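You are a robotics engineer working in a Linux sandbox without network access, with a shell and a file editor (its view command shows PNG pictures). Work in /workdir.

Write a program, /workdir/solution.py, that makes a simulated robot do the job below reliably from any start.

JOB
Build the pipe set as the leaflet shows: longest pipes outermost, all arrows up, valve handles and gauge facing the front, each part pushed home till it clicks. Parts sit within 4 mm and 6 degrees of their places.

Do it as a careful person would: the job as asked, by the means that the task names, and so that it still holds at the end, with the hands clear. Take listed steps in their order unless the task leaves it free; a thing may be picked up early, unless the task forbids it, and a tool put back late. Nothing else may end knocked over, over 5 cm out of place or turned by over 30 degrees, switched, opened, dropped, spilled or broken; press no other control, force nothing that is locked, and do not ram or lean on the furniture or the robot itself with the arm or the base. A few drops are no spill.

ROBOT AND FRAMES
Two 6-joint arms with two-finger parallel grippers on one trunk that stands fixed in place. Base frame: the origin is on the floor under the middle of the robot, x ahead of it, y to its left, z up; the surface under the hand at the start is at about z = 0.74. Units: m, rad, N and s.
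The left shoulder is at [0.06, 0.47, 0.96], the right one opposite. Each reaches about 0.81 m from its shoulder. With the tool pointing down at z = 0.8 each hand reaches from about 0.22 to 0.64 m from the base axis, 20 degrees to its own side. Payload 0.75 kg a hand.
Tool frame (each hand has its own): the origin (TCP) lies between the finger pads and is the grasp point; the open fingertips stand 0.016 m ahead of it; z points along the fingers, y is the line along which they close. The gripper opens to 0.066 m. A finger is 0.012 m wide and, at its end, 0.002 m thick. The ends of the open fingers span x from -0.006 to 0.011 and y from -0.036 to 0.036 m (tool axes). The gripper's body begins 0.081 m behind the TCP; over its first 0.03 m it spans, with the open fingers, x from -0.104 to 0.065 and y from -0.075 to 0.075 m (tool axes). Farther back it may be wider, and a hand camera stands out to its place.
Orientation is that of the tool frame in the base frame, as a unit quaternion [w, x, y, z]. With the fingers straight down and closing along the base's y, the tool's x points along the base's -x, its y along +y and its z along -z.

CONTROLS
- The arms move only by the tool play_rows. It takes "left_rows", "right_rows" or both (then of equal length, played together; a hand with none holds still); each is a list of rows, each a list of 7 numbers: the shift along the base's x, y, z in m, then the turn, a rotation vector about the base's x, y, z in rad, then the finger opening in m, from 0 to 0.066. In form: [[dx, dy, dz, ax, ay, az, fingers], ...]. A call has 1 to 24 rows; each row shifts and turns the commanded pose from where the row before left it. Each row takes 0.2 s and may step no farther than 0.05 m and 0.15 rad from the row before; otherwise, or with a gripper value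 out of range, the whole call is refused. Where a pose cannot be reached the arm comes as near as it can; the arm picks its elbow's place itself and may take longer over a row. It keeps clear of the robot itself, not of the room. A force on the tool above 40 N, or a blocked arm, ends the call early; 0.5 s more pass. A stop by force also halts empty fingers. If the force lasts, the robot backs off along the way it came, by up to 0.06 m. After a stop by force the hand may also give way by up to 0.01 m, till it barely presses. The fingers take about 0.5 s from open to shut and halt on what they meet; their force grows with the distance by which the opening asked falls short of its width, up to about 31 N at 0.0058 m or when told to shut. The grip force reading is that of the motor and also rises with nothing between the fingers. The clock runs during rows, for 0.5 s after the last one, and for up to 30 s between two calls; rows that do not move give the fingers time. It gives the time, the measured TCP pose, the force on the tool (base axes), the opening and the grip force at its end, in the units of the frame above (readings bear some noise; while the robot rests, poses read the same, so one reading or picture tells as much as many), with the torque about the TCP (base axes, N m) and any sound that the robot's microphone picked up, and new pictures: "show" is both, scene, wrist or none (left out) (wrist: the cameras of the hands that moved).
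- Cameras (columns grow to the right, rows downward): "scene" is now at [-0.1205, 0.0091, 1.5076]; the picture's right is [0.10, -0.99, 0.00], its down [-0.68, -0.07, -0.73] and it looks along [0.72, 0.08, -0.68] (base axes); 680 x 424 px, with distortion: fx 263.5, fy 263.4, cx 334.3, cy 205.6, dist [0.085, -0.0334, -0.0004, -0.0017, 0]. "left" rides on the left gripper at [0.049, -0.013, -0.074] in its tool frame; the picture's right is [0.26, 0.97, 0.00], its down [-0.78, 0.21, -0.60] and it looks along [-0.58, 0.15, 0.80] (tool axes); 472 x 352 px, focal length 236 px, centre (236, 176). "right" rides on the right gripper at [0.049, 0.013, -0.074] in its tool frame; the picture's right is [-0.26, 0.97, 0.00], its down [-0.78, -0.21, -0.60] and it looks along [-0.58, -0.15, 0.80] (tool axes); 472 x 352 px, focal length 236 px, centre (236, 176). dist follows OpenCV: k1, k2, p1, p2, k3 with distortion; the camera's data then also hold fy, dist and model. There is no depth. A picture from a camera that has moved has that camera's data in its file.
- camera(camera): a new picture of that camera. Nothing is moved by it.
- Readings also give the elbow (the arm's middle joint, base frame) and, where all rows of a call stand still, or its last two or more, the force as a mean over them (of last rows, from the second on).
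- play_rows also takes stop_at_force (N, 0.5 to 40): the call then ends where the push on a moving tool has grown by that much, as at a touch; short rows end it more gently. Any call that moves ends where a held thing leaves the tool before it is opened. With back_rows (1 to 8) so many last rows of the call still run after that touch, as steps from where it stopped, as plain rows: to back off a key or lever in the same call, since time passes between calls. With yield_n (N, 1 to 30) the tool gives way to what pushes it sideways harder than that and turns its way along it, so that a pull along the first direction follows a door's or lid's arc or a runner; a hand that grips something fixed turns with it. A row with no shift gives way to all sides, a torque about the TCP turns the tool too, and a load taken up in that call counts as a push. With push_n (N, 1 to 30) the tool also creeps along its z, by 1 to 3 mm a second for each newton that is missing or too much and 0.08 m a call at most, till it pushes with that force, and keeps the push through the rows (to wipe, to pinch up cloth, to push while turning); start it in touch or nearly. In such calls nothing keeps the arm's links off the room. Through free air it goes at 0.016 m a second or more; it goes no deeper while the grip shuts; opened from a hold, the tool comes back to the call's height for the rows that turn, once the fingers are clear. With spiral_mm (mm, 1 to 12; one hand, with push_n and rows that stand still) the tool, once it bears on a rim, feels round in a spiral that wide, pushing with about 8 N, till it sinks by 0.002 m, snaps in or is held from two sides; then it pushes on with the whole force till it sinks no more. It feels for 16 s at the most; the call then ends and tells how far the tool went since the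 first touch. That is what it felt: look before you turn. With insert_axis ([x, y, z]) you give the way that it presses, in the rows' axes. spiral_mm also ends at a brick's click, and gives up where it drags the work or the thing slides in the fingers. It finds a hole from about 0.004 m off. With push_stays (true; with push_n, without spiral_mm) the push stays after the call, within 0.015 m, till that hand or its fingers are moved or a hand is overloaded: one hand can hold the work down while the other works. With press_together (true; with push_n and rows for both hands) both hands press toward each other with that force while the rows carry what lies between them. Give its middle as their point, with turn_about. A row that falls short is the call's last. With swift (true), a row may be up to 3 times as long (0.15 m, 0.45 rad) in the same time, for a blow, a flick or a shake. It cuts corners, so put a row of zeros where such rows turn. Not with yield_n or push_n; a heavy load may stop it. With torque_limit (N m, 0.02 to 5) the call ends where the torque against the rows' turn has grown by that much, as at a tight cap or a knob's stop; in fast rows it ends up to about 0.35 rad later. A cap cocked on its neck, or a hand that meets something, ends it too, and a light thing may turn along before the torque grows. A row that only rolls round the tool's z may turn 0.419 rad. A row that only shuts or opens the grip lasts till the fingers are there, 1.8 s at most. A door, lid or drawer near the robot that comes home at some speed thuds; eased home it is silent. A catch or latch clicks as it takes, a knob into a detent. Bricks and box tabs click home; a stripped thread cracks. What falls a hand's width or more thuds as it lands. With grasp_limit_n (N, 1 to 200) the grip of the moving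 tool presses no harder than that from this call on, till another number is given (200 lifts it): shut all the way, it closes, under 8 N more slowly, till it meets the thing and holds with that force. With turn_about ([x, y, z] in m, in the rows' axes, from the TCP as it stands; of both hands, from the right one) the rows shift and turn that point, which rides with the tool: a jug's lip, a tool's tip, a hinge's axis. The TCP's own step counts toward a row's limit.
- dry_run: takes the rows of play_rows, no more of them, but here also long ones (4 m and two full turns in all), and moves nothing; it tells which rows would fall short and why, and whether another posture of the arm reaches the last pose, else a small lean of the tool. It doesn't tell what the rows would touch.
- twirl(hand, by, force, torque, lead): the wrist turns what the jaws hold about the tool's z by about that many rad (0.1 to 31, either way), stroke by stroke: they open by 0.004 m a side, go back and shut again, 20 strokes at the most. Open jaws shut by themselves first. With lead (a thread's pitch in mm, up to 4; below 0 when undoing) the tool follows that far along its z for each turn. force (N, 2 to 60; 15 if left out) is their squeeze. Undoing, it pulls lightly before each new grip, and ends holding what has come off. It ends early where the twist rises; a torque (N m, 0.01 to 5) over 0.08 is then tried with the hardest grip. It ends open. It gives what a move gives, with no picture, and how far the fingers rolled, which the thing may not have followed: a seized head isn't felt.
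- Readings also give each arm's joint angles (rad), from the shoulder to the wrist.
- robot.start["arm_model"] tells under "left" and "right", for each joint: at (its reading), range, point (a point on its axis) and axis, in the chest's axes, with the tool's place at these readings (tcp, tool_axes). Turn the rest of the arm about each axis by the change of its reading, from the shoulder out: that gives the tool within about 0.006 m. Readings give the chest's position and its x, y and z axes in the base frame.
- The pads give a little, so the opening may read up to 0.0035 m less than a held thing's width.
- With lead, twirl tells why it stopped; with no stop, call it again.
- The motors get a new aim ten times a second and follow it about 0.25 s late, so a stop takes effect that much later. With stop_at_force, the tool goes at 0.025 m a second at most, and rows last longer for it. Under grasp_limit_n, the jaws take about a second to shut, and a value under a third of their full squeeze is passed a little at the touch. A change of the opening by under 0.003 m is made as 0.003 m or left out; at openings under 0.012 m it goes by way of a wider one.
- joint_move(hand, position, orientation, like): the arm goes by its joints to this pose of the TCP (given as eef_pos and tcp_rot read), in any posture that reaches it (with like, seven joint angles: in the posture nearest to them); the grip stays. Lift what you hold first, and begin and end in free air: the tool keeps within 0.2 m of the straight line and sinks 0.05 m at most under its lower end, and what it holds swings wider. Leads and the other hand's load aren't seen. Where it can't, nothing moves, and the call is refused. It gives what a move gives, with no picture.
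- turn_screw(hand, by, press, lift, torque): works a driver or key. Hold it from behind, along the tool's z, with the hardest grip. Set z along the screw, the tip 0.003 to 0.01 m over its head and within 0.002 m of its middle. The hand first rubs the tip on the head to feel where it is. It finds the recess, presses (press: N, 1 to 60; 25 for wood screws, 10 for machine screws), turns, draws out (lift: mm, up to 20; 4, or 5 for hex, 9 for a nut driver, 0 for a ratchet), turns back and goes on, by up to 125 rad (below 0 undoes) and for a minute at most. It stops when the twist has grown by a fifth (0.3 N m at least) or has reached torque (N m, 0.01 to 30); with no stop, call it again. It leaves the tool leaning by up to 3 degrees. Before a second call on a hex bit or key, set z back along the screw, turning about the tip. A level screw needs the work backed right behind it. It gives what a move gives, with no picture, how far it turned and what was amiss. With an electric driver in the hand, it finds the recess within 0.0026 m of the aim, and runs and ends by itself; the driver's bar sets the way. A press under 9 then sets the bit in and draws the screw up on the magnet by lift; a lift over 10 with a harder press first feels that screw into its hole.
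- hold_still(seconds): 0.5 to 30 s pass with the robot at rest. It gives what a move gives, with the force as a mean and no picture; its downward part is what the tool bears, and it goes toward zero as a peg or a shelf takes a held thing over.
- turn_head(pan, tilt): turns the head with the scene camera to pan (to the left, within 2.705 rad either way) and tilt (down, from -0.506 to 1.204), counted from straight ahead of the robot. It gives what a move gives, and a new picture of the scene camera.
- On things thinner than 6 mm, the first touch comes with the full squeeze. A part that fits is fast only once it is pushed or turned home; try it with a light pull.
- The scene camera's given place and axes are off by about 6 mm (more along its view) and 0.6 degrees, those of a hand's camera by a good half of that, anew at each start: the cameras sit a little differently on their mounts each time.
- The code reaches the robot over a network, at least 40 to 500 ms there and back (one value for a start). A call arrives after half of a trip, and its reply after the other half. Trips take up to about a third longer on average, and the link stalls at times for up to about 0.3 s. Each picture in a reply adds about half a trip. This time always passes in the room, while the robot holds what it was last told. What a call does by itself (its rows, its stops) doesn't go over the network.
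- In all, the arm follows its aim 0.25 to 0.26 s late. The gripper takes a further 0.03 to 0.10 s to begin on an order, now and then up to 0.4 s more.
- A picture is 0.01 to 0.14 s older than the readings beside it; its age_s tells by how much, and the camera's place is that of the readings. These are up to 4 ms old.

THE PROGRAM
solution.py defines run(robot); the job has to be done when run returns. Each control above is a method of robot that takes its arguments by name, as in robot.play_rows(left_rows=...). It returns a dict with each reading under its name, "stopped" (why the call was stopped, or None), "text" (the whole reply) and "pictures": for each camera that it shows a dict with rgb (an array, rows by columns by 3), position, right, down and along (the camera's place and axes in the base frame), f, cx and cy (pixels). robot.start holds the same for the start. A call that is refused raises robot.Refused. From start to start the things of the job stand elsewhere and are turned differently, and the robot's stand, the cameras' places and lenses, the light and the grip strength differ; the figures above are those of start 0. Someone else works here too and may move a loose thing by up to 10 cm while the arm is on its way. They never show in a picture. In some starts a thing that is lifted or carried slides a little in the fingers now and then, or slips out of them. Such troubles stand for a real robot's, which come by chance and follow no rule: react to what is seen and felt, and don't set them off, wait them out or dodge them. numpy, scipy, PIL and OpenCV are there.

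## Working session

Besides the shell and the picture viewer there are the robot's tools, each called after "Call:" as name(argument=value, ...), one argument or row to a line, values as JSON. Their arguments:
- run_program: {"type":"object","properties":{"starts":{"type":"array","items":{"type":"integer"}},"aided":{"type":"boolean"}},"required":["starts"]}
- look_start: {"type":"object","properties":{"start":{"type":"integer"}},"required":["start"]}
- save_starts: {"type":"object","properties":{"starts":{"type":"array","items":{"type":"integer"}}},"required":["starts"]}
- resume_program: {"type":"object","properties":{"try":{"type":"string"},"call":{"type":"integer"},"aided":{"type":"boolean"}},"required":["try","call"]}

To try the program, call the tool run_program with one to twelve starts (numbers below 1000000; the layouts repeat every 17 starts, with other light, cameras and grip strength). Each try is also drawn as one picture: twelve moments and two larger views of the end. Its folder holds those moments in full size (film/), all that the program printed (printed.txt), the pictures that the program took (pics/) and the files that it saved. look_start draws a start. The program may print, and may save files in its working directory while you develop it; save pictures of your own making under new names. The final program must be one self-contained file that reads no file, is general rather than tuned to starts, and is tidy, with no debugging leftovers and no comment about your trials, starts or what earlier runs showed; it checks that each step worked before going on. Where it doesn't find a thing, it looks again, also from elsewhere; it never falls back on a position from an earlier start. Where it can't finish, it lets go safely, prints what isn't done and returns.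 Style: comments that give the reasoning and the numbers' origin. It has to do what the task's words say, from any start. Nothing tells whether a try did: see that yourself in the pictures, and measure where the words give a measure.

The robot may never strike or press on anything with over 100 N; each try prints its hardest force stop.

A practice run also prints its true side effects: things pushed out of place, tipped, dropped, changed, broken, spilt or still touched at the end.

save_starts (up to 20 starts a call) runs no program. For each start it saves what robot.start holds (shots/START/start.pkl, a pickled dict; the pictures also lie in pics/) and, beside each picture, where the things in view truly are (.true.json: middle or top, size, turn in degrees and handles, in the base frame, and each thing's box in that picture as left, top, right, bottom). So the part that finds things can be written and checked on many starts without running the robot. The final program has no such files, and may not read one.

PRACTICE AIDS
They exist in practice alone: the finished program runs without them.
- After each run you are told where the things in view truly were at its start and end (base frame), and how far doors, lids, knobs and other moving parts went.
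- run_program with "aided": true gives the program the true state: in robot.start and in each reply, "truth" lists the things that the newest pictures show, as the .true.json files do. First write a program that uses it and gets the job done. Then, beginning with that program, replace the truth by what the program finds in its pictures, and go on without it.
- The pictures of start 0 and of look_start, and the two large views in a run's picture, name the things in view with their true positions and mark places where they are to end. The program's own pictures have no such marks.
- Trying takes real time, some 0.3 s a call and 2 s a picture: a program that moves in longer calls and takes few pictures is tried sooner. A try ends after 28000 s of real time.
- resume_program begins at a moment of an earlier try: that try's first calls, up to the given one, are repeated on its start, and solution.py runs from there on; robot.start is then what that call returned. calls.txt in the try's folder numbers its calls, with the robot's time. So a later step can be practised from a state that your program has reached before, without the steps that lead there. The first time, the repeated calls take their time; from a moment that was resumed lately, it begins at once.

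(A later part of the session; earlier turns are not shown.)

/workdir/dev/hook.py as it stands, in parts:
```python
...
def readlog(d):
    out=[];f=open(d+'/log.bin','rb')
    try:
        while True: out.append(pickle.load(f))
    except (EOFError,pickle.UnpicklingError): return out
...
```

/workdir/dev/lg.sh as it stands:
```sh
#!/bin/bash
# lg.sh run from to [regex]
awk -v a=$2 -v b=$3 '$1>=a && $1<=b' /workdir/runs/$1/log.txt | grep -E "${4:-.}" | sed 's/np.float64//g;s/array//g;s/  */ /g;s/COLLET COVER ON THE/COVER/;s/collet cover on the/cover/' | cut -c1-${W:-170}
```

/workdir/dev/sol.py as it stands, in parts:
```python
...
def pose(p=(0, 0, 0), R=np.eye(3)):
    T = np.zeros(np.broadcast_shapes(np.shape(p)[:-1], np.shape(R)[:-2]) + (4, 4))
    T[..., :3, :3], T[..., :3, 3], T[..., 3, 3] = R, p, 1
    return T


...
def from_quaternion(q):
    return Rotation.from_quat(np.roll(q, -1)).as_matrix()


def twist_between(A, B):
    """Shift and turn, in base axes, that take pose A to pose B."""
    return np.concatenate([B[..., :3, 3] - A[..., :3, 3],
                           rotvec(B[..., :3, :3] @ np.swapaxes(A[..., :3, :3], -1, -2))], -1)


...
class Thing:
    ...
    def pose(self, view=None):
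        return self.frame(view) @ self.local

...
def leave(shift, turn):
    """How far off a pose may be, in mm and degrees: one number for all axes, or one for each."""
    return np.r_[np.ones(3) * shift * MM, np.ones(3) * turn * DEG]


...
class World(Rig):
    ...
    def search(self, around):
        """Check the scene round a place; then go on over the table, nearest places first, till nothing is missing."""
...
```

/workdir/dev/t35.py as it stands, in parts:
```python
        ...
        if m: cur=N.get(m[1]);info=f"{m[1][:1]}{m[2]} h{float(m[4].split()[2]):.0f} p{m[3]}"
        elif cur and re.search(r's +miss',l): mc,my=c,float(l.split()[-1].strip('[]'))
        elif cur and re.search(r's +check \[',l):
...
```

```bash
cd /workdir/dev && sed -i "s/float(l.split()\[-1\].strip('\[\]'))/float(l.replace(']','').split()[-1])/g" t35.py && python3 t35.py '019_*'; python3 t35.py '020_*'
```

```text
19 Rr h57 p45   @ 348   0(-0.2) rel  0(-0.1) end  0 | Br h59 p15   @ 385   2( 0.3) rel  2( 0.5) end  2 | Gr h84 p15   @ 453   4( 0.1) rel  4( 2.3) end  4
20 Rl h18 p87   @ 400   0( 0.4) rel -1(-0.8) end  0 | Bl h18 p89   @ 457   1( 0.3) rel  1( 0.9) end  1 | Gr h71 p16   @ 565   3(-0.3) rel  2( 0.5) end  3
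23 
24 Rl h59 p31   @ 416  -1( 0.3) rel -1(-0.8) end -1 | Br h56 p45   @ 454   0(-0.2) rel -1(-0.3) end -1 | Gr h18 p89   @ 638  -2(-0.4) rel -3( 0.5) end -3
25 Rr h58 p30   @ 362   2( 0.2) rel  1(-0.1) end  2 | Br h59 p31   @ 404  -1(-0.1) rel -1(-1.1) end -1 | Gr h84 p16   @ 557   2(-0.3) rel  2(-1.2) end  2
30 Rr h57 p15   @ 431   0(-0.2) rel  0(-0.8) end  0 | Br h56 p16   @ 464   0( 0.0) rel  0(-0.2) end  0 | Gr h82 p14   @ 529   3(-0.3) rel  3( 1.6) end  3
31 Rr h64 p30   @ 310   1( 0.1) rel  1( 0.0) end  0 | Bl h62 p-60  @ 383   0( 0.4) rel  0(-0.1) end  0 | Gr h84 p16   @ 453   1(-0.3) rel  1( 0.3) end  1
33 Rr h59 p31   @ 320   0(-0.1) rel  0( 0.7) end  1 | Bl h58 p30   @ 370  -2(-0.3) rel -2(-0.2) end -1 | Gl h18 p58   @ 464   3( 0.4) rel  3( 3.7) end  3
34 Rl h17 p104  @ 315   0(-0.1) rel  3( 2.9) end  6 | Br h57 p30   @ 354   1(-0.2) rel  1(-0.0) end  1 | Gr h69 p15   @ 430   2( 0.2) rel  2( 0.3) end-71
35 Rl h57 p32   @ 362  -1(-0.2) rel -4(-3.4) end -4 | Bl h60 p32   @ 441  27( 0.1) rel 27( 5.8) end 27 | Gr h84 p15   @ 515   1( 0.3) rel  1( 0.5) end  1
37 Rl h18 p89   @ 447   0( 0.1) rel  0( 0.4) end  1 | Bl h18 p89   @ 526   0(-0.0) rel  0(-0.2) end -1 | Gr h80 p20   @ 599   1(-0.5) rel  2( 1.6) end  2
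38 Rl h58 p45   @ 350   0(-0.1) rel  3( 2.6) end  3 | Bl h19 p91   @ 400  -4( 0.5) rel -4( 0.1) end -4 | Gl h19 p59   @ 505   3(-0.4) rel  4( 0.9) end  4
39 Rl h18 p74   @ 336   0(-0.1) rel  0( 0.3) end  0 | Bl h59 p-60  @ 412  -1(-0.3) rel -1( 0.7) end  0 | Gr h84 p29   @ 482   3( 0.1) rel  3( 0.7) end  3
40 Rl h18 p90   @ 347   0( 0.0) rel  0( 0.5) end  0 | Br h58 p15   @ 389   2( 0.3) rel  0(-0.6) end  0 | Gr h85 p15   @ 477   2( 0.3) rel  2( 1.0) end  2
49 Traceback (most recent call last):
  File "/workdir/dev/t35.py", line 16, in <module>
    elif cur and re.search(r's +miss',l): mc,my=c,float(l.replace(']','').split()[-1])
                                                  ~~~~~^^^^^^^^^^^^^^^^^^^^^^^^^^^^^^^
ValueError: could not convert string to float: 'valve'
```

```bash
cd /workdir/dev && cat > tr.py <<'E'
"""tr.py run name from to: truth of a thing call by call"""
import hook,sys,re
L=hook.readlog('/workdir/runs/'+sys.argv[1]);last={}
for x in L:
  if int(sys.argv[3])<=x[0]<=int(sys.argv[4]):
    for t in x[3].get('truth') or []:
        if re.search(sys.argv[2],t['name']):
            s=(t['centre'],t['yaw'],t['tilt'])
            if s!=last.get(t['name']): print(x[0],t['name'][:12],*s,x[3].get('heard') or '')
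            last[t['name']]=s
E
python3 tr.py 020_start35 'red serv|board' 360 376; W=150 ./lg.sh 020_start35 362 372 | grep -v 'support\|measure'; python3 tr.py 020_start34 'red serv' 313 335;  W=150 ./lg.sh 020_start34 315 332 | grep -v 'support\|measure'; python3 tr.py 020_start38 'red serv' 349 365
```

```text
360 riser board [0.397, 0.037, 0.777] -91.0 0 
360 red service  [0.398, 0.08, 0.934] -91.0 1 
361 red service  [0.398, 0.081, 0.927] -92.0 1 
362 red service  [0.397, 0.081, 0.926] -92.0 1 
363 red service  [0.398, 0.082, 0.914] -92.0 1 
364 red service  [0.399, 0.082, 0.901] -91.0 1 
365 red service  [0.398, 0.082, 0.896] -91.0 1 
366 red service  [0.398, 0.082, 0.894] -91.0 0 
369 red service  [0.397, 0.084, 0.893] -95.0 2 snap
370 riser board [0.396, 0.039, 0.777] -91.0 0 
370 red service  [0.397, 0.084, 0.893] -95.0 0 
 362 1046s miss [ 1. -0.3 31.9 -0. -0.1 -0.2]
 363 1049s down 18 [ 0.4 1.3 19.2 0.1 -0.1 -0.1] [0.5 0.4 3.2]
 364 1051s down 5 [0.1 1.4 7. 0.2 0. 0.2] [ 2. -1.3 3.8]
 365 1053s down 0 [0.2 1.1 1.4 0.1 0.2 0.3] [1.8 0.1 4.2]
 366 1054s push 13 [ 0.6 0.2 -0.1 -0.1 0.3 0.5] [ 3.7 -5.7 11.5]
 367 1056s push 17 [ 0.4 0.4 -0.3 -0. 0.1 0.1] [ 2.9 -2. 15.2]
 368 1058s push 21 [ 0.4 0.6 -0.4 -0.2 0.4 0.3] [ 1.9 -1.4 18.6]
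 369 1059s heard snap
 369 1059s push 25 [-0.3 2.1 -7.6 0.4 1.1 0.5] [ 3.2 -2.5 20.1]
313 red service  [0.515, 0.079, 0.926] -94.0 1 
314 red service  [0.517, 0.079, 0.926] -94.0 2 
316 red service  [0.517, 0.079, 0.912] -93.0 6 
317 red service  [0.516, 0.079, 0.909] -93.0 5 
318 red service  [0.515, 0.079, 0.905] -94.0 3 
319 red service  [0.515, 0.079, 0.902] -93.0 3 
320 red service  [0.516, 0.079, 0.902] -93.0 3 
321 red service  [0.516, 0.078, 0.902] -93.0 3 
322 red service  [0.514, 0.078, 0.894] -91.0 0 
328 red service  [0.514, 0.078, 0.894] -88.0 2 
329 red service  [0.514, 0.077, 0.894] -88.0 1 
330 red service  [0.514, 0.078, 0.893] -88.0 0 snap
 315 802s miss [ 0.3 0.1 32.1 0.2 0.3 -0.1]
 316 805s down 18 [-0.1 0. 17.5 0.2 -0. 0.3] [-4.5 7.5 4.6]
 317 806s down 5 [ 0.2 0.3 14.9 1.2 -0.7 0.3] [-6.5 8.1 9.4]
 318 812s wiggled [ 0. -0.8 10.8 0.2 0.2 -0.4] [ 7.2 -9.7 -7.8]
 319 814s down 5 [ 0.1 -0.1 8.5 0.6 -0.4 0.2] [-6.6 8.9 7.6]
 320 815s down 0 [ 0.4 0.8 8. 1.2 -0.5 0.4] [-7.9 8.8 9. ]
 324 821s check [ 0.2 -0.9 2. 0.6 0.9 2.9]
 324 821s press 0.6 [-1. 0.6 1.4 1.3 0.9 -1.8]
 328 834s push 13 [-1. 0.8 -0.1 -0.2 0.2 0.2] [-1.8 2.3 18.9]
 329 836s push 17 [-0.4 -0.5 0.1 -0.1 0.4 0.1] [-5.2 7.9 21.2]
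 330 837s heard snap
 330 837s push 21 [ 0.3 0.3 -0.7 -0.3 0.3 0.3] [ 4.3 -5.8 27.5]
349 red service  [0.556, -0.045, 0.922] 92.0 2 
350 red service  [0.556, -0.045, 0.921] 92.0 2 
351 red service  [0.557, -0.045, 0.92] 92.0 2 
352 red service  [0.556, -0.042, 0.916] 92.0 2 
353 red service  [0.556, -0.043, 0.911] 92.0 2 
354 red service  [0.556, -0.043, 0.9] 92.0 2 
355 red service  [0.556, -0.044, 0.899] 92.0 3 
356 red service  [0.556, -0.044, 0.902] 92.0 3 
357 red service  [0.555, -0.043, 0.894] 95.0 0 
363 red service  [0.555, -0.043, 0.894] 96.0 0 
364 red service  [0.554, -0.043, 0.894] 95.0 2 
365 red service  [0.554, -0.043, 0.893] 95.0 1 snap
```

```bash
cd /workdir/dev && W=170 ./lg.sh 020_start34 428 520 | grep -v 'support\|measure' | head -50; python3 tr.py 020_start34 'gauge|board' 428 923 | head -40
```

```text
 428 1090s refit [ 0.2 -0. -0.1] [ 0.1 -0.1 -0.3] [78. -8. 70. 33. 17. 74. 36.] [146. 206.]
 428 1090s refit [-0. 0. 0.] [ 0. -0. 0.] [120. 52. 111. 19. 100. 117. 37.] [226. 313.]
 428 1090s way round gauge [26.3 10. ] 
 428 1090s miss [ 1.8 1.5 39.3 0.8 -0.3 0.7]
 430 1094s miss [-0.2 -0.5 29.6 -0.2 -0.2 0.2]
 431 1096s down 18 [-0.3 0.3 16. -0.2 -0.1 -0.2] [20. 14.3 2.8]
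 432 1098s down 5 [-0.4 -0. 4.8 -0.2 0. -0.1] [17.7 13.3 4.5]
 433 1100s down 0 [-0.4 0.2 1.1 -0.1 0.1 -0.1] [16.2 11.6 4.5]
 437 1105s check [-0. -0. 0.4 1.4 0. 0.3]
 437 1105s press 0.41 [ 0.4 0.7 0.9 0.7 1.4 -1.4]
 441 1118s push 13 [ -4.3 -3.1 -34.1 -3.8 1.8 0.9] [2.5 2.1 4.5]
 442 1120s TROUBLE the gauge did not click
 449 1140s search 0 3 [('gauge', ([ 54., 310.]))]
 449 1140s found []
 455 1163s search 1 5 [('gauge', None)]
 455 1163s found []
 461 1187s search 2 7 [('gauge', None)]
 461 1187s found []
 468 1214s search 3 9 [('gauge', None)]
 468 1214s found []
 474 1237s search 4 11 [('gauge', None)]
 474 1237s found []
 480 1264s search 5 13 [('gauge', None)]
 480 1264s found []
 486 1292s search 6 15 [('gauge', None)]
 486 1292s found []
 493 1323s search 7 17 [('gauge', None)]
 493 1323s found []
 499 1352s search 8 19 [('gauge', None)]
 499 1352s found []
 506 1385s search 9 21 [('gauge', None)]
 506 1385s found []
 511 1412s search 10 23 [('gauge', None)]
 511 1412s found []
 511 1412s TROUBLE the gauge is nowhere to be seen
 519 1446s search 0 3 [('board', ([ 469., 1267.])), ('gauge', None)]
 519 1446s found []
428 riser board [0.511, 0.033, 0.777] -94.0 0 
428 push-on gaug [0.51, -0.104, 0.969] -92.0 1 
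429 push-on gaug [0.508, -0.102, 0.96] -92.0 2 
431 push-on gaug [0.509, -0.102, 0.947] -93.0 2 
432 push-on gaug [0.509, -0.102, 0.935] -93.0 2 
433 push-on gaug [0.509, -0.102, 0.932] -93.0 2 
435 push-on gaug [0.507, -0.102, 0.931] -92.0 0 
439 push-on gaug [0.505, -0.088, 0.969] -77.0 3 
440 push-on gaug [0.505, -0.087, 0.957] -77.0 3 
441 push-on gaug [0.496, -0.089, 0.909] -76.0 9 
442 push-on gaug [0.503, -0.083, 0.969] -77.0 11 
443 push-on gaug [0.499, -0.182, 0.865] -98.0 24 
445 push-on gaug [0.525, -0.177, 0.975] -163.0 20 
446 push-on gaug [0.421, -0.058, 0.869] 169.0 19 
448 push-on gaug [0.447, -0.182, 0.843] -123.0 12 
449 push-on gaug [0.447, -0.183, 0.843] -123.0 12 
450 push-on gaug [0.321, -0.369, 0.978] -153.0 16 
451 push-on gaug [0.32, -0.37, 0.977] -153.0 17 
453 push-on gaug [0.319, -0.37, 0.976] -153.0 17 
456 push-on gaug [0.319, -0.371, 0.976] -154.0 17 
458 push-on gaug [0.514, -0.278, 0.854] -122.0 10 
460 push-on gaug [0.619, -0.241, 0.88] 4.0 40 
462 push-on gaug [0.492, -0.318, 0.985] -85.0 32 
463 push-on gaug [0.32, -0.372, 0.98] -153.0 17 
464 push-on gaug [0.319, -0.373, 0.979] -153.0 17 
467 push-on gaug [0.318, -0.373, 0.979] -153.0 17 
468 push-on gaug [0.318, -0.373, 0.979] -154.0 17 
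469 push-on gaug [0.318, -0.373, 0.978] -154.0 17 
470 push-on gaug [0.265, -0.272, 0.861] -129.0 5 
471 push-on gaug [0.265, -0.272, 0.861] -129.0 6 
472 push-on gaug [0.337, -0.236, 0.877] -59.0 24 
473 push-on gaug [0.391, -0.215, 0.864] 12.0 18 
475 push-on gaug [0.375, -0.309, 0.947] -74.0 30 
476 push-on gaug [0.321, -0.371, 0.979] -153.0 17 
477 push-on gaug [0.32, -0.371, 0.979] -153.0 17 
479 push-on gaug [0.32, -0.372, 0.978] -153.0 17 
481 push-on gaug [0.319, -0.372, 0.978] -153.0 17 
482 push-on gaug [0.485, -0.429, 0.856] 158.0 9 
484 push-on gaug [0.583, -0.47, 0.878] -118.0 39 
485 push-on gaug [0.646, -0.472, 0.877] -14.0 44 
```

```bash
cd /workdir/dev && for r in 020_start3{0,1,3,5,7,8} 020_start40; do grep -n TROUBLE ../runs/$r/log.txt | sed "s/^/$r /" | cut -c1-130; done; grep -h resync ../runs/020*/log.txt; python3 - <<'E'
import hook,re
for r in ('020_start33','020_start38','020_start37','020_start39'):
    for x in hook.readlog('/workdir/runs/'+r):
        t=x[3].get('text','')
        if 'short' in t or x[3].get('stopped') or 'leant' in t or (x[3].get('heard') and 'snap' not in str(x[3]['heard'])): print(r,x[0],x[1],x[3].get('heard'),[l for l in t.split('\n') if re.search('short|stop|leant',l)])
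E
grep -l leant ../runs/020*/log.bin
```

```text
020_start30 234: 309  779s TROUBLE the collet cover on the long copper pipe is not where it was
020_start30 476: 555 1365s TROUBLE the left arm cannot reach along that line
020_start31 521: 575 1429s TROUBLE the test link is not where it was
020_start33 419: 482 1362s TROUBLE a row fell short
020_start35 254: 279  813s TROUBLE the collet cover on the long plastic pipe is not where it was
020_start37 188: 230  625s TROUBLE the collet cover on the red taped copper pipe caught on the rim
020_start37 280: 329  889s TROUBLE the collet cover on the long plastic pipe is not where it was
020_start37 331: 402 1090s TROUBLE the part has slipped out
020_start37 418: 508 1370s TROUBLE the blue service valve caught on the rim
020_start37 585: 679 1819s TROUBLE the blue taped plastic pipe caught on the rim
020_start38 396: 459 1080s TROUBLE the gauge is not where it was
020_start38 470: 541 1279s TROUBLE the red taped plastic pipe caught on the rim
020_start38 491: 562 1328s TROUBLE a row fell short
020_start38 587: 676 1580s TROUBLE the blanking plug did not click
020_start38 665: 763 1770s TROUBLE the test link did not click
020_start40 152: 181  495s TROUBLE the collet cover on the red taped copper pipe caught on the rim
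 483 1364s     resync left [-0.1 -9.4 18.9 -1.3 -5.6  1.7]
 404 1092s     resync right [ 0.3  0.2 -0.7  4.  -5.2 -2.2]
 564 1330s     resync left [ 0.5  2.6 -8.6  3.3  5.6 -6.5]
 139  362s     resync left [-0.  -0.   0.   0.1 -0.2  0. ]
 364  894s     resync right [-0.3 -0.2  0.8 -0.2 -1.4 -0.3]
  75  235s     resync left [ 0.2 -0.1  1.5  1.5  1.5  0.1]
 231  667s     resync left [0.3 0.2 0.3 0.3 1.3 0.1]
020_start33 472 play_rows snap ['stopped in row 3 (left hand): the held thing left the tool; the commanded pose is now the measured one']
020_start33 482 play_rows None ['left hand out of reach, approached as far as the arm can: row 12 (row 12: joint 2 at its end (1 is at the shoulder); short by 0.006 m and 0.07 rad)']
020_start38 562 play_rows None ['left hand out of reach, approached as far as the arm can: row 1 (row 1: the arm is stretched; short by 0.007 m and 0.017 rad)']
020_start37 402 play_rows None ['stopped in row 6 (right hand): the held thing left the tool; the commanded pose is now the measured one']
020_start39 136 play_rows thud []
020_start39 361 play_rows thud []
```

```bash
cd /workdir/dev && f='support|measure|refit|way round'; W=150 ./lg.sh 020_start38 520 566 | grep -Ev "$f"; python3 tr.py 020_start38 'red taped pl' 525 566 | tail -12;  W=150 ./lg.sh 020_start38 655 700 | grep -Ev "$f"; python3 tr.py 020_start38 'plug' 655 680;  W=150 ./lg.sh 020_start38 745 790 | grep -Ev "$f"; python3 tr.py 020_start38 'link' 745 790
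```

```text
 522 1233s inspect 2 [0.5 0.3 0.2] [ 0.2 -0.5 0.1]
 522 1233s RED TAPED PLASTIC PIPE pick left 1.77 pitch 45 at [-4.4 -2.3 41.9] q [-0.9 0.7 1.8 1. 1. -2.3]
 527 1245s at [ 0.7 0.5 0.5 -0.1 -0.1 -0.1] [-1.3 0.8 -4.7]
 528 1246s width 13.3 15.0 32.8
 530 1249s RED TAPED PLASTIC PIPE seat left 1.08 pitch 50 at [ 6.1 2.6 40.7] q [-0.7 0.9 0.8 -0.7 0.8 0.9]
 532 1260s watch 0.9
 534 1264s miss [-3. 1. 41.1 1.1 -0.6 -0.4]
 536 1267s miss [-3. 1.2 32.4 0.6 0.3 -0.6]
 538 1270s miss [-0.7 -0.7 33. 0. -0.2 -0.3]
 539 1272s down 18 [-2.4 -2.8 27.5 -0.7 0.8 -0.1] [ 16.6 -13.4 2.8]
 540 1277s wiggled [ 0.6 -2.2 27. -0.4 0.4 -0.2] [ 17.4 -15. -0.2]
 541 1279s down 18 [-1.3 -4.1 27.3 -0.7 1. 0.3] [-7.3 7.6 3.8]
 541 1279s TROUBLE the red taped plastic pipe caught on the rim
 551 1305s search 0 3 []
 551 1305s found []
 551 1305s RED TAPED PLASTIC PIPE seat left 1.62 pitch 51 at [ 5.7 2.4 40.7] q [-0.7 0.9 0.8 -0.7 0.8 0.9]
 553 1314s watch 0.87
 555 1318s miss [-0.4 -2.1 45.7 -1.8 4.5 -0.3]
 557 1321s miss [-2. -2.6 33.7 -0.5 0.7 -0.3]
 559 1324s miss [-3.2 -2.7 35.5 -0.4 1. -0.3]
 561 1327s miss [-3.7 -2. 55.1 -1.8 1.9 -0.8]
 562 1328s TROUBLE a row fell short
 564 1330s resync left [ 0.5 2.6 -8.6 3.3 5.6 -6.5]
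550 red taped pl [0.333, 0.363, 1.033] -133.0 30 
553 red taped pl [0.551, -0.041, 0.989] 176.0 5 
554 red taped pl [0.551, -0.041, 0.99] 176.0 5 
555 red taped pl [0.551, -0.041, 0.989] 176.0 5 
556 red taped pl [0.553, -0.045, 0.978] 177.0 1 
558 red taped pl [0.553, -0.046, 0.979] 177.0 1 
560 red taped pl [0.551, -0.046, 1.0] 177.0 3 
562 red taped pl [0.552, -0.047, 0.996] 177.0 3 
563 red taped pl [0.551, -0.042, 0.989] 176.0 5 
564 red taped pl [0.55, -0.042, 0.988] 176.0 5 
565 red taped pl [0.337, 0.364, 1.037] -133.0 31 
566 red taped pl [0.337, 0.364, 1.037] -132.0 31 
 655 1538s inspect 2 [-1.9 1.5 -0.6] [-0.5 1.3 -0.4]
 655 1538s BLANKING PLUG pick left 3.96 pitch -6 at [ 1.2 6.9 42. ] q [-0.1 0.6 1.9 0.1 0.9 -0.5]
 660 1549s at [ 0.6 -0.1 0.8 0.1 -0.2 -0.1] [-8.3 1. 3.4]
 661 1550s width 18.6 20.0 33.2
 663 1553s BLANKING PLUG seat left 1.95 pitch -91 at [ 3.8 3.8 42.6] q [-1. 1. 0.8 2.3 0.4 0.8]
 665 1564s watch 0.81
 667 1568s miss [ 4.4 1. 36.5 0.9 -1.8 0.3]
 669 1571s miss [ 0.6 -0.2 29.5 0.8 -0.2 -0.1]
 670 1573s down 18 [-0.2 -0.5 13. 0.5 -0.3 -0. ] [-4.5 6.5 3.3]
 671 1574s down 5 [-0.3 -0.5 1.8 0.3 -0.4 0.2] [-6.6 7.5 4.9]
 672 1575s down 0 [-0.9 -1.1 1.8 -0.1 0.1 -0.2] [-0.9 -0.5 4.1]
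 676 1580s check [-0.1 -0.1 0.9 0.6 -0.3 -0. ]
 676 1580s TROUBLE the blanking plug did not click
 684 1605s search 0 3 []
 684 1605s found []
 689 1622s inspect 2 [-0.9 1.4 -1.4] [-0.5 -1.9 -0. ]
 689 1622s BLANKING PLUG pick right 1.6 pitch 45 at [-0. -0. 42.] q [ 0.8 0.7 1. -0.8 1.2 1.3]
 695 1631s at [ 0. -0.2 -0.6 -0.3 -0.1 0. ] [10.2 11.5 -0.7]
 696 1632s width 18.2 20.0 33.3
 698 1635s BLANKING PLUG seat right 2.14 pitch 48 at [-2.1 1.5 42.4] q [ 0.4 0.5 1.3 0.8 0.9 -1.3]
 700 1642s watch 0.84
655 grey blankin [0.459, 0.451, 0.749] 19.0 85 
661 grey blankin [0.46, 0.453, 0.751] -24.0 86 
662 grey blankin [0.46, 0.452, 0.785] -23.0 86 
664 grey blankin [0.577, 0.132, 1.131] -180.0 91 
665 grey blankin [0.552, -0.13, 0.994] 146.0 2 
666 grey blankin [0.553, -0.13, 0.994] 146.0 2 
668 grey blankin [0.554, -0.133, 0.987] 146.0 0 
670 grey blankin [0.554, -0.134, 0.97] 146.0 0 
671 grey blankin [0.554, -0.134, 0.96] 146.0 1 
672 grey blankin [0.554, -0.134, 0.96] 146.0 0 
673 grey blankin [0.554, -0.134, 0.959] 146.0 0 
 745 1739s miss [ 0.6 2.1 29.3 0.4 0.5 0.1]
 747 1742s miss [-0. 0.3 30.2 -0.2 0.9 -0.1]
 748 1744s down 18 [ 0.2 -0.2 17.9 0.1 0.5 0.2] [0.4 2.5 2.7]
 749 1745s down 5 [-0.9 -0.2 5.4 -0. 0.4 -0.1] [2.5 0.9 3.1]
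 750 1747s down 0 [-0.1 -0.2 1. -0.3 0.6 0. ] [ 0.3 -0.5 3.5]
 754 1751s check [ 0.3 0.1 0.5 -0.7 -0.2 1. ]
 754 1751s press 0.63 [ 1. 0.7 1.1 -1.1 0.8 1.4]
 759 1765s push 13 [ 0.1 -1.6 -0.4 -0.1 0.2 -0.6] [-1.1 -0.9 17.3]
 760 1766s push 17 [-1.8 -2.5 -0.8 0.4 0.9 -0.6] [ 2. 5.4 17.5]
 761 1767s push 21 [-2.7 -1.5 -1. -0. 0.8 -0.6] [-10.5 -13. 24.8]
 762 1768s push 25 [-2.6 -1.5 -1.1 0.4 0.8 -0.8] [-12.5 -15. 29.5]
 763 1770s TROUBLE the test link did not click
 772 1796s search 0 3 []
 772 1796s found []
 777 1813s inspect 2 [ 0. -1.1 -0.7] [-0.8 -0.7 -0.3]
 777 1813s TEST LINK pick right 0.78 pitch 44 at [-23. 0. 38.] q [ 0.6 0.7 1. 0.6 0.7 -1.5]
 785 1830s at [ 0.4 -1.2 0.4 -0.2 -0.2 0.3] [12.7 10.2 -0.3]
 786 1832s width 27.7 29.4 32.9
 788 1834s TEST LINK seat right 0.33 pitch 46 at [-23. 0.4 37.7] q [ 0.6 0.7 1.1 0.7 0.7 -1.6]
 789 1837s watch 0.84
```

```bash
cd /workdir/dev && cat > t36.py <<'E'
from rp import *
np.set_printoptions(precision=3,suppress=True,linewidth=200)
L=hook.readlog('/workdir/runs/'+sys.argv[1]);s=sys.argv[2]
for k in range(int(sys.argv[3]),int(sys.argv[4])+1):
    x=L[k];r=x[3];rows=np.array(x[2].get(s+'_rows',[[0]*7]));P=lambda r:pose(r[s+'_eef_pos'],from_quaternion(r[s+'_tcp_rot']))
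    print(k,len(rows),'cmd',(rows[:,:6].sum(0)/leave(1,1)).round(1),'got',(twist_between(P(L[k-1][3]),P(r))/leave(1,1)).round(1),np.delete(r[s+'_joint angles'],2),r[s+'_ft_force'],round(r['time_s']-L[k-1][3]['time_s'],1))
E
python3 t36.py 020_start38 left 529 564
```

```text
529 6 cmd [-2.9  4.2 32.4  0.7  0.5 -0.2] got [ 1.2 -0.1 35.3 -0.3 -0.4 -0.2] [ 0.958  0.576  1.782 -0.932  1.04   2.307] [4.9, -7.7, -6.0] 1.8
530 1 cmd [0. 0. 0. 0. 0. 0.] got [0.  0.1 0.1 0.  0.  0. ] [ 0.958  0.576  1.782 -0.932  1.04   2.307] [4.8, -6.2, -5.4] 0.8
531 21 cmd [  49.4 -123.9  239.4  -14.9   22.2  -64. ] got [  49.6 -125.5  240.9   -8.1   21.7  -65.2] [0.766 0.466 0.955 0.005 1.307 0.407] [-10.5, 8.3, -5.4] 6.3
532 20 cmd [  74.9 -122.8  -68.3  -18.8  -25.7  -43.6] got [  81.  -119.1  -67.8  -17.8  -25.7  -44.2] [ 0.684  0.897  0.611  0.593  0.913 -0.723] [-0.8, 0.1, 2.8] 4.6
533 1 cmd [0. 0. 0. 0. 0. 0.] got [-0.4 -0.4 -0.9  0.1  0.1 -0.1] [ 0.686  0.899  0.613  0.593  0.913 -0.724] [-0.6, 1.5, 3.2] 3.5
534 1 cmd [0. 0. 0. 0. 0. 0.] got [-0.1 -0.1 -0.2  0.   0.   0. ] [ 0.686  0.899  0.613  0.593  0.913 -0.724] [-1.5, 0.8, 3.3] 0.7
535 6 cmd [ 3.6  6.5  9.4 -1.6 -2.1  0.9] got [-0.7  1.1 -8.9 -0.6 -0.7  0.3] [ 0.686  0.871  0.702  0.625  0.846 -0.773] [18.2, -14.7, 1.5] 2.4
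536 1 cmd [0. 0. 0. 0. 0. 0.] got [0.  0.1 0.1 0.  0.  0. ] [ 0.686  0.871  0.702  0.625  0.846 -0.773] [16.6, -15.0, 1.0] 0.7
537 7 cmd [  1.4   0.  -18.1   1.1   1.    0.5] got [ 1.3  1.9  0.7  0.3 -0.5  0.6] [ 0.686  0.859  0.719  0.614  0.833 -0.77 ] [-5.9, 4.6, 1.7] 2.2
538 1 cmd [0. 0. 0. 0. 0. 0.] got [ 0.1  0.1 -0.2  0.   0.   0. ] [ 0.686  0.859  0.719  0.614  0.833 -0.77 ] [-6.3, 3.2, 0.7] 0.8
539 6 cmd [-0.2  0.7  8.3 -1.4 -1.5  0.3] got [ 1.6 -0.6 -5.7 -1.  -0.8  0.3] [ 0.686  0.853  0.761  0.646  0.785 -0.812] [16.6, -13.4, 2.8] 2.0
540 24 cmd [ 1.2  4.   5.3  0.  -0.  -0. ] got [-0.4  2.7 -0.4  0.5  0.3 -0.2] [ 0.682  0.848  0.768  0.646  0.794 -0.813] [17.4, -15.0, -0.2] 5.4
541 4 cmd [ -4.6  -8.7 -25.1   1.    1.3  -0.5] got [ 1.5 -1.3  0.2 -0.6 -0.3  0.5] [ 0.682  0.848  0.771  0.651  0.775 -0.815] [-7.3, 7.6, 3.8] 1.5
542 5 cmd [ 0.5 -4.6 28.6  0.1  0.8 -1.3] got [-3.  -5.1 17.4  1.   1.5 -1.5] [ 0.686  0.902  0.595  0.592  0.916 -0.721] [-16.0, 14.0, -3.2] 1.6
543 18 cmd [-213.2  409.5   31.3   27.3   24.    46.9] got [-214.5  403.    44.    26.3   23.4   46. ] [ 0.358 -0.414  2.072  0.042  1.173 -0.038] [5.8, -2.8, 1.9] 4.3
544 1 cmd [0. 0. 0. 0. 0. 0.] got [-0.3  0.3 -0.4  0.2  0.1  0.2] [ 0.358 -0.414  2.073  0.042  1.173 -0.038] [5.7, -2.5, 2.4] 2.7
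545 1 cmd [0. 0. 0. 0. 0. 0.] got [ 0.   0.2 -0.1  0.   0.   0. ] [ 0.358 -0.414  2.073  0.042  1.173 -0.038] [6.3, -3.1, 2.6] 0.7
546 1 cmd [0. 0. 0. 0. 0. 0.] got [-0.3  1.1 -0.6  0.2 -0.   0. ] [ 0.358 -0.414  2.077  0.038  1.173 -0.037] [4.9, -1.2, 1.9] 3.6
547 1 cmd [0. 0. 0. 0. 0. 0.] got [-0.3  0.2 -0.2  0.   0.   0. ] [ 0.356 -0.415  2.077  0.037  1.173 -0.037] [5.2, -1.6, 1.3] 3.4
548 1 cmd [0. 0. 0. 0. 0. 0.] got [ 0.   0.1 -0.1  0.   0.1 -0. ] [ 0.356 -0.415  2.077  0.037  1.173 -0.037] [4.4, -1.7, 2.1] 0.7
549 1 cmd [0. 0. 0. 0. 0. 0.] got [-0.2  0.1  0.1  0.   0.   0. ] [ 0.356 -0.415  2.079  0.037  1.173 -0.037] [5.1, -0.8, 1.1] 4.2
550 1 cmd [0. 0. 0. 0. 0. 0.] got [-0.2  0.2 -0.2 -0.   0.   0.1] [ 0.356 -0.415  2.08   0.037  1.173 -0.035] [3.9, -2.4, 0.6] 4.0
551 1 cmd [0. 0. 0. 0. 0. 0.] got [0. 0. 0. 0. 0. 0.] [ 0.356 -0.417  2.08   0.037  1.173 -0.035] [2.8, -2.5, 0.7] 0.8
552 1 cmd [0. 0. 0. 0. 0. 0.] got [-0.1  0.1 -0.1  0.   0.   0. ] [ 0.356 -0.417  2.08   0.037  1.173 -0.035] [2.6, -1.2, 0.1] 4.7
553 18 cmd [ 215.2 -403.7  -31.3  -27.9  -24.5  -46.7] got [ 217.7 -399.7  -42.   -26.6  -24.3  -46.2] [ 0.679  0.871  0.66   0.607  0.883 -0.754] [-10.1, 8.5, -1.5] 4.3
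554 1 cmd [0. 0. 0. 0. 0. 0.] got [ 0.2 -0.7  0.2 -0.1 -0.1 -0. ] [ 0.679  0.871  0.66   0.611  0.88  -0.757] [-2.2, 1.6, 1.4] 3.5
555 1 cmd [0. 0. 0. 0. 0. 0.] got [-0.1 -0.1 -0.1  0.   0.   0. ] [ 0.679  0.873  0.66   0.611  0.88  -0.757] [-2.3, 2.5, 1.6] 0.7
556 7 cmd [-1.5 -5.   5.6  3.1  0.9 -0. ] got [  2.2  -6.  -10.5   3.9   1.8   0.1] [ 0.693  1.018  0.375  0.494  1.049 -0.614] [8.7, -7.0, -0.6] 2.5
557 1 cmd [0. 0. 0. 0. 0. 0.] got [ 0.  -0.1  0.2  0.   0.   0. ] [ 0.693  1.016  0.375  0.494  1.049 -0.614] [8.8, -5.5, -2.4] 0.8
558 6 cmd [ 0.6 -2.   2.3 -0.   0.1  0. ] got [ 0.1 -1.2  1.6 -0.2 -0.1 -0.1] [ 0.695  1.026  0.353  0.49   1.056 -0.606] [15.1, -10.8, -0.2] 2.0
559 1 cmd [0. 0. 0. 0. 0. 0.] got [-0.1 -0.1  0.1  0.   0.   0. ] [ 0.695  1.026  0.353  0.49   1.056 -0.606] [14.0, -11.2, 0.4] 0.8
560 6 cmd [ 0.2 -0.7  0.1  0.1 -0.4  0.1] got [-0.3 -1.3 20.9 -1.  -1.6 -0. ] [ 0.696  1.049  0.248  0.473  1.101 -0.579] [-1.1, 1.8, 1.3] 2.0
561 1 cmd [0. 0. 0. 0. 0. 0.] got [ 0.  -0.1 -0.2  0.   0.   0. ] [ 0.698  1.049  0.248  0.473  1.101 -0.579] [-1.8, 0.8, 1.8] 0.8
562 8 cmd [ 1.  -2.4  1.7 -0.3 -0.   0.2] got [ 0.9 -0.4 -4.4  0.2  0.1  0.3] [ 0.698  1.045  0.267  0.471  1.089 -0.583] [-5.3, 5.1, -0.2] 0.9
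563 6 cmd [ 1.1 15.2  4.1 -3.5 -1.2  0.4] got [-3.1  9.  -8.3 -3.  -0.4 -0.5] [ 0.681  0.869  0.667  0.613  0.873 -0.763] [19.0, -15.4, 2.0] 1.8
564 1 cmd [0. 0. 0. 0. 0. 0.] got [-0.5 -0.1 -1.   0.   0.   0. ] [ 0.681  0.866  0.675  0.616  0.867 -0.77 ] [-11.1, 8.1, -3.3] 0.8
```

```bash
cd /workdir && cat > solution.py <<'E'
import numpy as np
def run(robot):
    def tell(r):
        print([ (t['name'][:10],t['centre'],t['yaw'],t['tilt']) for t in r.get('truth',[]) if t['name'] in('blue service valve','riser board')],r['left_eef_pos'],r['left_ft_force'],r['left_torque'],r['left_gripper_width'],r['stopped'],r.get('heard'))
    r=robot.play_rows(left_rows=[[0,0,.002,0,0,0,0]]*3+[[0]*7]*2,show='wrist');tell(r)
    for k in range(6):
        r=robot.play_rows(left_rows=[[0,0,0,0,0,-0.018,0]]*5+[[0]*7]*2,show='wrist');tell(r)
    r=robot.play_rows(left_rows=[[0]*6+[.045]]*3,show='wrist');tell(r)
E
```

```text
(no output)
```

Call:
resume_program(
  try="020_start35",
  call=447,
  aided=true,
)

```text
start 35: the program ran to its end; ended at 1301 s after 8 calls; force stops 0; side effects: set cold valve is still touched; picture: runs/021_start35/film.png
truly, at the start (base frame, m): riser board middle [0.397, 0.035, 0.777], turned -91.0 degrees; red taped copper pipe middle [0.23, 0.384, 0.792], turned -88.0 degrees; blue taped copper pipe middle [0.233, 0.284, 0.786], turned -88.0 degrees; long copper pipe middle [0.293, 0.436, 0.804], turned -88.0 degrees; long plastic pipe middle [0.294, 0.386, 0.804], turned -88.0 degrees; red collet cover middle [0.293, 0.151, 0.747], turned -35.0 degrees; red collet cover middle [0.523, -0.175, 0.747], turned 43.0 degrees; blue collet cover middle [0.385, 0.367, 0.747], turned 31.0 degrees; blue collet cover middle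 [0.278, 0.001, 0.747], turned 64.0 degrees; red service valve middle [0.274, -0.243, 0.759], turned 66.0 degrees; blue service valve middle [0.216, -0.456, 0.759], turned -145.0 degrees; check valve middle [0.257, -0.352, 0.793], turned -96.0 degrees; push-on gauge middle [0.332, -0.439, 0.803], turned -96.0 degrees; red taped plastic pipe middle [0.296, 0.336, 0.786], turned -88.0 degrees; blue taped plastic pipe middle [0.229, 0.434, 0.792], turned -88.0 degrees; grey blanking plug middle [0.366, 0.292, 0.749], turned 76.0 degrees
truly, at the end (base frame, m): riser board middle [0.387, 0.045, 0.777], turned -92.0 degrees; red taped copper pipe middle [0.394, 0.09, 0.835], turned 179.0 degrees; blue taped copper pipe middle [0.39, 0.0, 0.829], turned 14.0 degrees; long copper pipe middle [0.398, 0.179, 0.847], turned 77.0 degrees; long plastic pipe middle [0.386, -0.09, 0.847], turned -49.0 degrees; red collet cover middle [0.398, 0.179, 0.817], turned 124.0 degrees; red collet cover middle [0.394, 0.09, 0.817], turned -32.0 degrees; blue collet cover middle [0.39, 0.0, 0.817], turned 119.0 degrees; blue collet cover middle [0.386, -0.09, 0.817], turned -35.0 degrees; red service valve middle [0.39, 0.09, 0.893], turned -97.0 degrees; blue service valve middle [0.386, -0.002, 0.881], turned -66.0 degrees; check valve middle [0.257, -0.352, 0.793], turned -97.0 degrees; push-on gauge middle [0.412, -0.448, 0.791], turned 88.0 degrees; red taped plastic pipe middle [0.295, 0.336, 0.786], turned -87.0 degrees; blue taped plastic pipe middle [0.226, 0.434, 0.792], turned -88.0 degrees; grey blanking plug middle [0.366, 0.292, 0.749], turned 76.0 degrees
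[('riser boar', [0.396, 0.039, 0.777], -91.0, 0), ('blue servi', [0.396, -0.008, 0.881], -64.0, 0)] [0.4023, -0.0092, 0.9071] [6.2, -5.5, 14.3] [-0.39, -0.15, -0.1] 0.0277 None None
[('riser boar', [0.396, 0.039, 0.777], -91.0, 0), ('blue servi', [0.396, -0.008, 0.881], -64.0, 0)] [0.4019, -0.0092, 0.9062] [8.5, -14.7, 14.3] [-0.08, 0.13, 0.7] 0.0279 None None
[('riser boar', [0.395, 0.039, 0.777], -91.0, 0), ('blue servi', [0.395, -0.007, 0.881], -64.0, 0)] [0.4018, -0.0096, 0.9057] [8.1, -12.4, 15.5] [-0.12, 0.01, 0.6] 0.0281 None None
[('riser boar', [0.391, 0.042, 0.777], -91.0, 0), ('blue servi', [0.391, -0.005, 0.881], -65.0, 0)] [0.3982, -0.0078, 0.8984] [6.1, -10.2, 9.9] [-0.02, -0.07, 0.3] 0.0252 None None
[('riser boar', [0.391, 0.042, 0.777], -92.0, 0), ('blue servi', [0.39, -0.005, 0.881], -65.0, 0)] [0.3978, -0.0084, 0.8976] [9.1, -13.9, 10.5] [-0.08, 0.2, 0.66] 0.0252 None None
[('riser boar', [0.39, 0.042, 0.777], -92.0, 0), ('blue servi', [0.389, -0.005, 0.881], -66.0, 0)] [0.3977, -0.0091, 0.8974] [6.3, -13.0, 11.3] [-0.01, 0.2, 0.92] 0.0254 None None
[('riser boar', [0.389, 0.043, 0.777], -92.0, 0), ('blue servi', [0.387, -0.004, 0.881], -66.0, 0)] [0.3963, -0.0098, 0.8974] [6.4, -12.6, 11.3] [-0.02, 0.35, 0.88] 0.0254 None None
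[('riser boar', [0.387, 0.045, 0.777], -92.0, 0), ('blue servi', [0.386, -0.002, 0.881], -66.0, 0)] [0.3973, -0.0057, 0.8936] [4.9, -5.6, 9.2] [-0.09, 0.31, 0.29] 0.0456 None None
```

```bash
cd /workdir; ls; ls dev dev/s; wc -l dev/s/*.py; cat dev/build.py; cat dev/hook.py
```

```text
dev
pics
runs
shots
solution.py
start0
v
dev:
__pycache__
an1.py
an2.py
an3.py
an4.py
boxpose.py
build.py
cache
cal_0.npy
cal_7.npy
cal_8.npy
calib.py
calk_0.npy
calk_7.npy
calk_8.npy
chk.py
ctl.py
design.py
ds.py
ed.py
g1.py
g2.py
hook.py
kinfit.py
lay.py
lg.sh
lib.py
o2.py
o3.py
o4.py
ortho.py
pv.py
rec.py
rp.py
s
s_018
s_019b
s_019c
sfm.py
sfm0.pkl
sfm2.out
sfm2.py
sheet.py
sol.py
st2.py
st3.py
stiff.py
t1.py
t10.py
t11.py
t12.py
t13.py
t14.py
t15.py
t16.py
t17.py
t2.py
t20.py
t21.py
t22.py
t23.py
t24.py
t25.py
t26.py
t27.py
t28.py
t29.py
t3.py
t30.py
t31.py
t32.py
t33.py
t34.py
t35.py
t36.py
t4.py
t5.py
t6.py
t7.py
t8.py
t9.py
tr.py
vis.py

dev/s:
p1_maths.py
p2_shapes.py
p3_arms.py
p4_views.py
p5_fit.py
p6_find.py
p7_space.py
p8_world.py
p9_grips.py
pa_work.py
pb_job.py
   167 dev/s/p1_maths.py
   290 dev/s/p2_shapes.py
   232 dev/s/p3_arms.py
   180 dev/s/p4_views.py
   174 dev/s/p5_fit.py
   235 dev/s/p6_find.py
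   152 dev/s/p7_space.py
   170 dev/s/p8_world.py
   244 dev/s/p9_grips.py
   509 dev/s/pa_work.py
    83 dev/s/pb_job.py
  2436 total
"""build.py: dev/sol.py (with #D lines). 'try': that as solution.py. 'final': solution.py without #D lines."""
import glob,sys
parts=sorted(glob.glob('/workdir/dev/s/p*.py'))
src='\n\n'.join(open(p).read().rstrip('\n')+'\n' for p in parts)
open('/workdir/dev/sol.py','w').write(src)
if 'final' in sys.argv: open('/workdir/solution.py','w').write('\n'.join(l for l in src.split('\n') if not l.endswith('#D')))
if 'try' in sys.argv:
    resume=[a for a in sys.argv[2:]]
    open('/workdir/solution.py','w').write("import os;os.environ['OMP_NUM_THREADS']=os.environ['OPENBLAS_NUM_THREADS']='1'\n"+src+f"\nimport sys;sys.path.insert(0,'/workdir/dev')\nimport hook\nrun=hook.wrap(globals(),{resume!r})\n")
print(len(src.split('\n')),'lines')
"""Development only: recording, checkpoints and resuming."""
import pickle,time,io,sys,os,traceback,zlib
import numpy as np
MODES=['press','drop','']
class Rec:
    def __init__(s,robot,n0=0):
        s._r=robot;s.start=robot.start;s.Refused=robot.Refused;s.n=n0;s.t=0;s.truth={};s.f=open('log.bin','wb');s.put('start',{},robot.start)
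    def put(s,n,k,r):
        for t in r.get('truth') or []: s.truth.setdefault(t['name'],[]).append((s.n,t))
        s.t=r.get('time_s',s.t);pickle.dump((s.n,n,k,r),s.f);s.f.flush()
    def __getattr__(s,n):
        f=getattr(s._r,n)
        def g(**k):
            s.n+=1;r=f(**k);s.put(n,k,r);return r
        return g
def readlog(d):
    out=[];f=open(d+'/log.bin','rb')
    try:
        while True: out.append(pickle.load(f))
    except (EOFError,pickle.UnpicklingError): return out
def dump(w,G,name):
    idx=lambda p:None if p is None else 'table' if p is w.table else p.side if p in w.arms else w.things.index(p)
    S=dict(things=[(t.local,idx(t.parent),t.clues) for t in w.things],table=w.table.local,rng=G['RNG'].bit_generator.state,
        w={k:v for k,v in vars(w).items() if k not in('robot','arms','things','table','board','parts','cleared')},cleared=[(idx(a),idx(b)) for a,b in w.cleared],
        arms=[{k:(idx(v) if k=='held' else vars(v) if k=='palette' else v) for k,v in vars(a).items()} for a in w.arms])
    pickle.dump(S,open(name,'wb'))
def restore(w,G,name):
    S=pickle.load(open(name,'rb'))
    obj=lambda i:None if i is None else w.table if i=='table' else w.arms[i=='right'] if isinstance(i,str) else w.things[i]
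    for t,(l,p,c) in zip(w.things,S['things']): t.local,t.parent,t.clues=l,obj(p),c
    w.table.local=S['table'];G['RNG'].bit_generator.state=S['rng'];vars(w).update(S['w']);w.cleared=[(obj(a),obj(b)) for a,b in S.get('cleared',[])]
    for a,d in zip(w.arms,S['arms']):
        for k,v in d.items():
            if k=='palette': vars(a.palette).update(v)
            else: setattr(a,k,obj(v) if k=='held' else v)
def go_on(w):
    if not (getattr(w,'sorted',0) or getattr(w,'ready',0)): w.persist(w.begin);w.persist(w.place_board);w.sort_out()
    for p in w.parts:
        if p.parent is not p.base: w.persist(w.advance,p)
def wrap(G,resume):
    so=G['Fitter'].sort_out
    def sort_out(w): so(w);w.sorted=1
    G['Fitter'].sort_out=sort_out
    run0=G['run'];F=G['Fitter'];np.set_printoptions(precision=1,suppress=True,linewidth=200)
    def run(robot):
        n0=int(resume[1]) if resume else 0
        if resume: robot.start=dict(robot.start,pictures=readlog('/workdir/runs/'+resume[0])[0][3]['pictures'] if 0 else pickle.load(open(f'/workdir/runs/{resume[0]}/first.pkl','rb')))
        pickle.dump(robot.start['pictures'],open('first.pkl','wb'))
        R=Rec(robot,n0);t0=time.time()
        out=open('log.txt','w');np.set_printoptions(legacy='1.25')
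        G['LOG']=lambda *a:print(f'{R.n:4d} {R.t:4.0f}s',*[round(x,2) if isinstance(x,float) else x for x in a],flush=True,file=out)
        G['CHECK']=lambda w:dump(w,G,f'ck{R.n}.pkl')
        if resume: F.build=lambda w:(restore(w,G,f'/workdir/runs/{resume[0]}/ck{n0}.pkl'),go_on(w))
        mode=MODES[int(abs(robot.start['left_eef_pos'][0])*1e4)%len(MODES)];print('MODE',mode) if mode else 0
        if mode=='press':
            push=F.push
            F.push=lambda w,arm,home,point:True if arm.held and arm.held.crown is not None else push(w,arm,home,point)
        if mode=='drop':
            follow=F.follow;rng=np.random.default_rng(int(abs(robot.start['left_eef_pos'][1])*1e4))
            def f(w,paths):
                for arm,path in paths.items():
                    if arm.held and not arm.held.flat and len(path)>14 and arm.way_out is None and rng.uniform()<0.15:
                        follow(w,{arm:path[:max(3,int(len(path)*rng.uniform(0,.8)))]});G['LOG']('FORCED DROP',arm.held.name,arm.held.centre()*1e3);print('FORCED DROP',arm.held.name)
                        w.note(R.play_rows(**{arm.side+'_rows':[[0]*6+[min(.066,arm.width+.012)]]*2+[[0]*7]*3}));w.play({arm:arm.rest(1)})
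                follow(w,paths)
            F.follow=f
        try: run0(R)
        finally: print('END calls',R.n,'sim',round(R.t),'cpu',round(time.process_time()),'real',round(time.time()-t0),'MB',__import__('resource').getrusage(0).ru_maxrss//1000)
    return run
```

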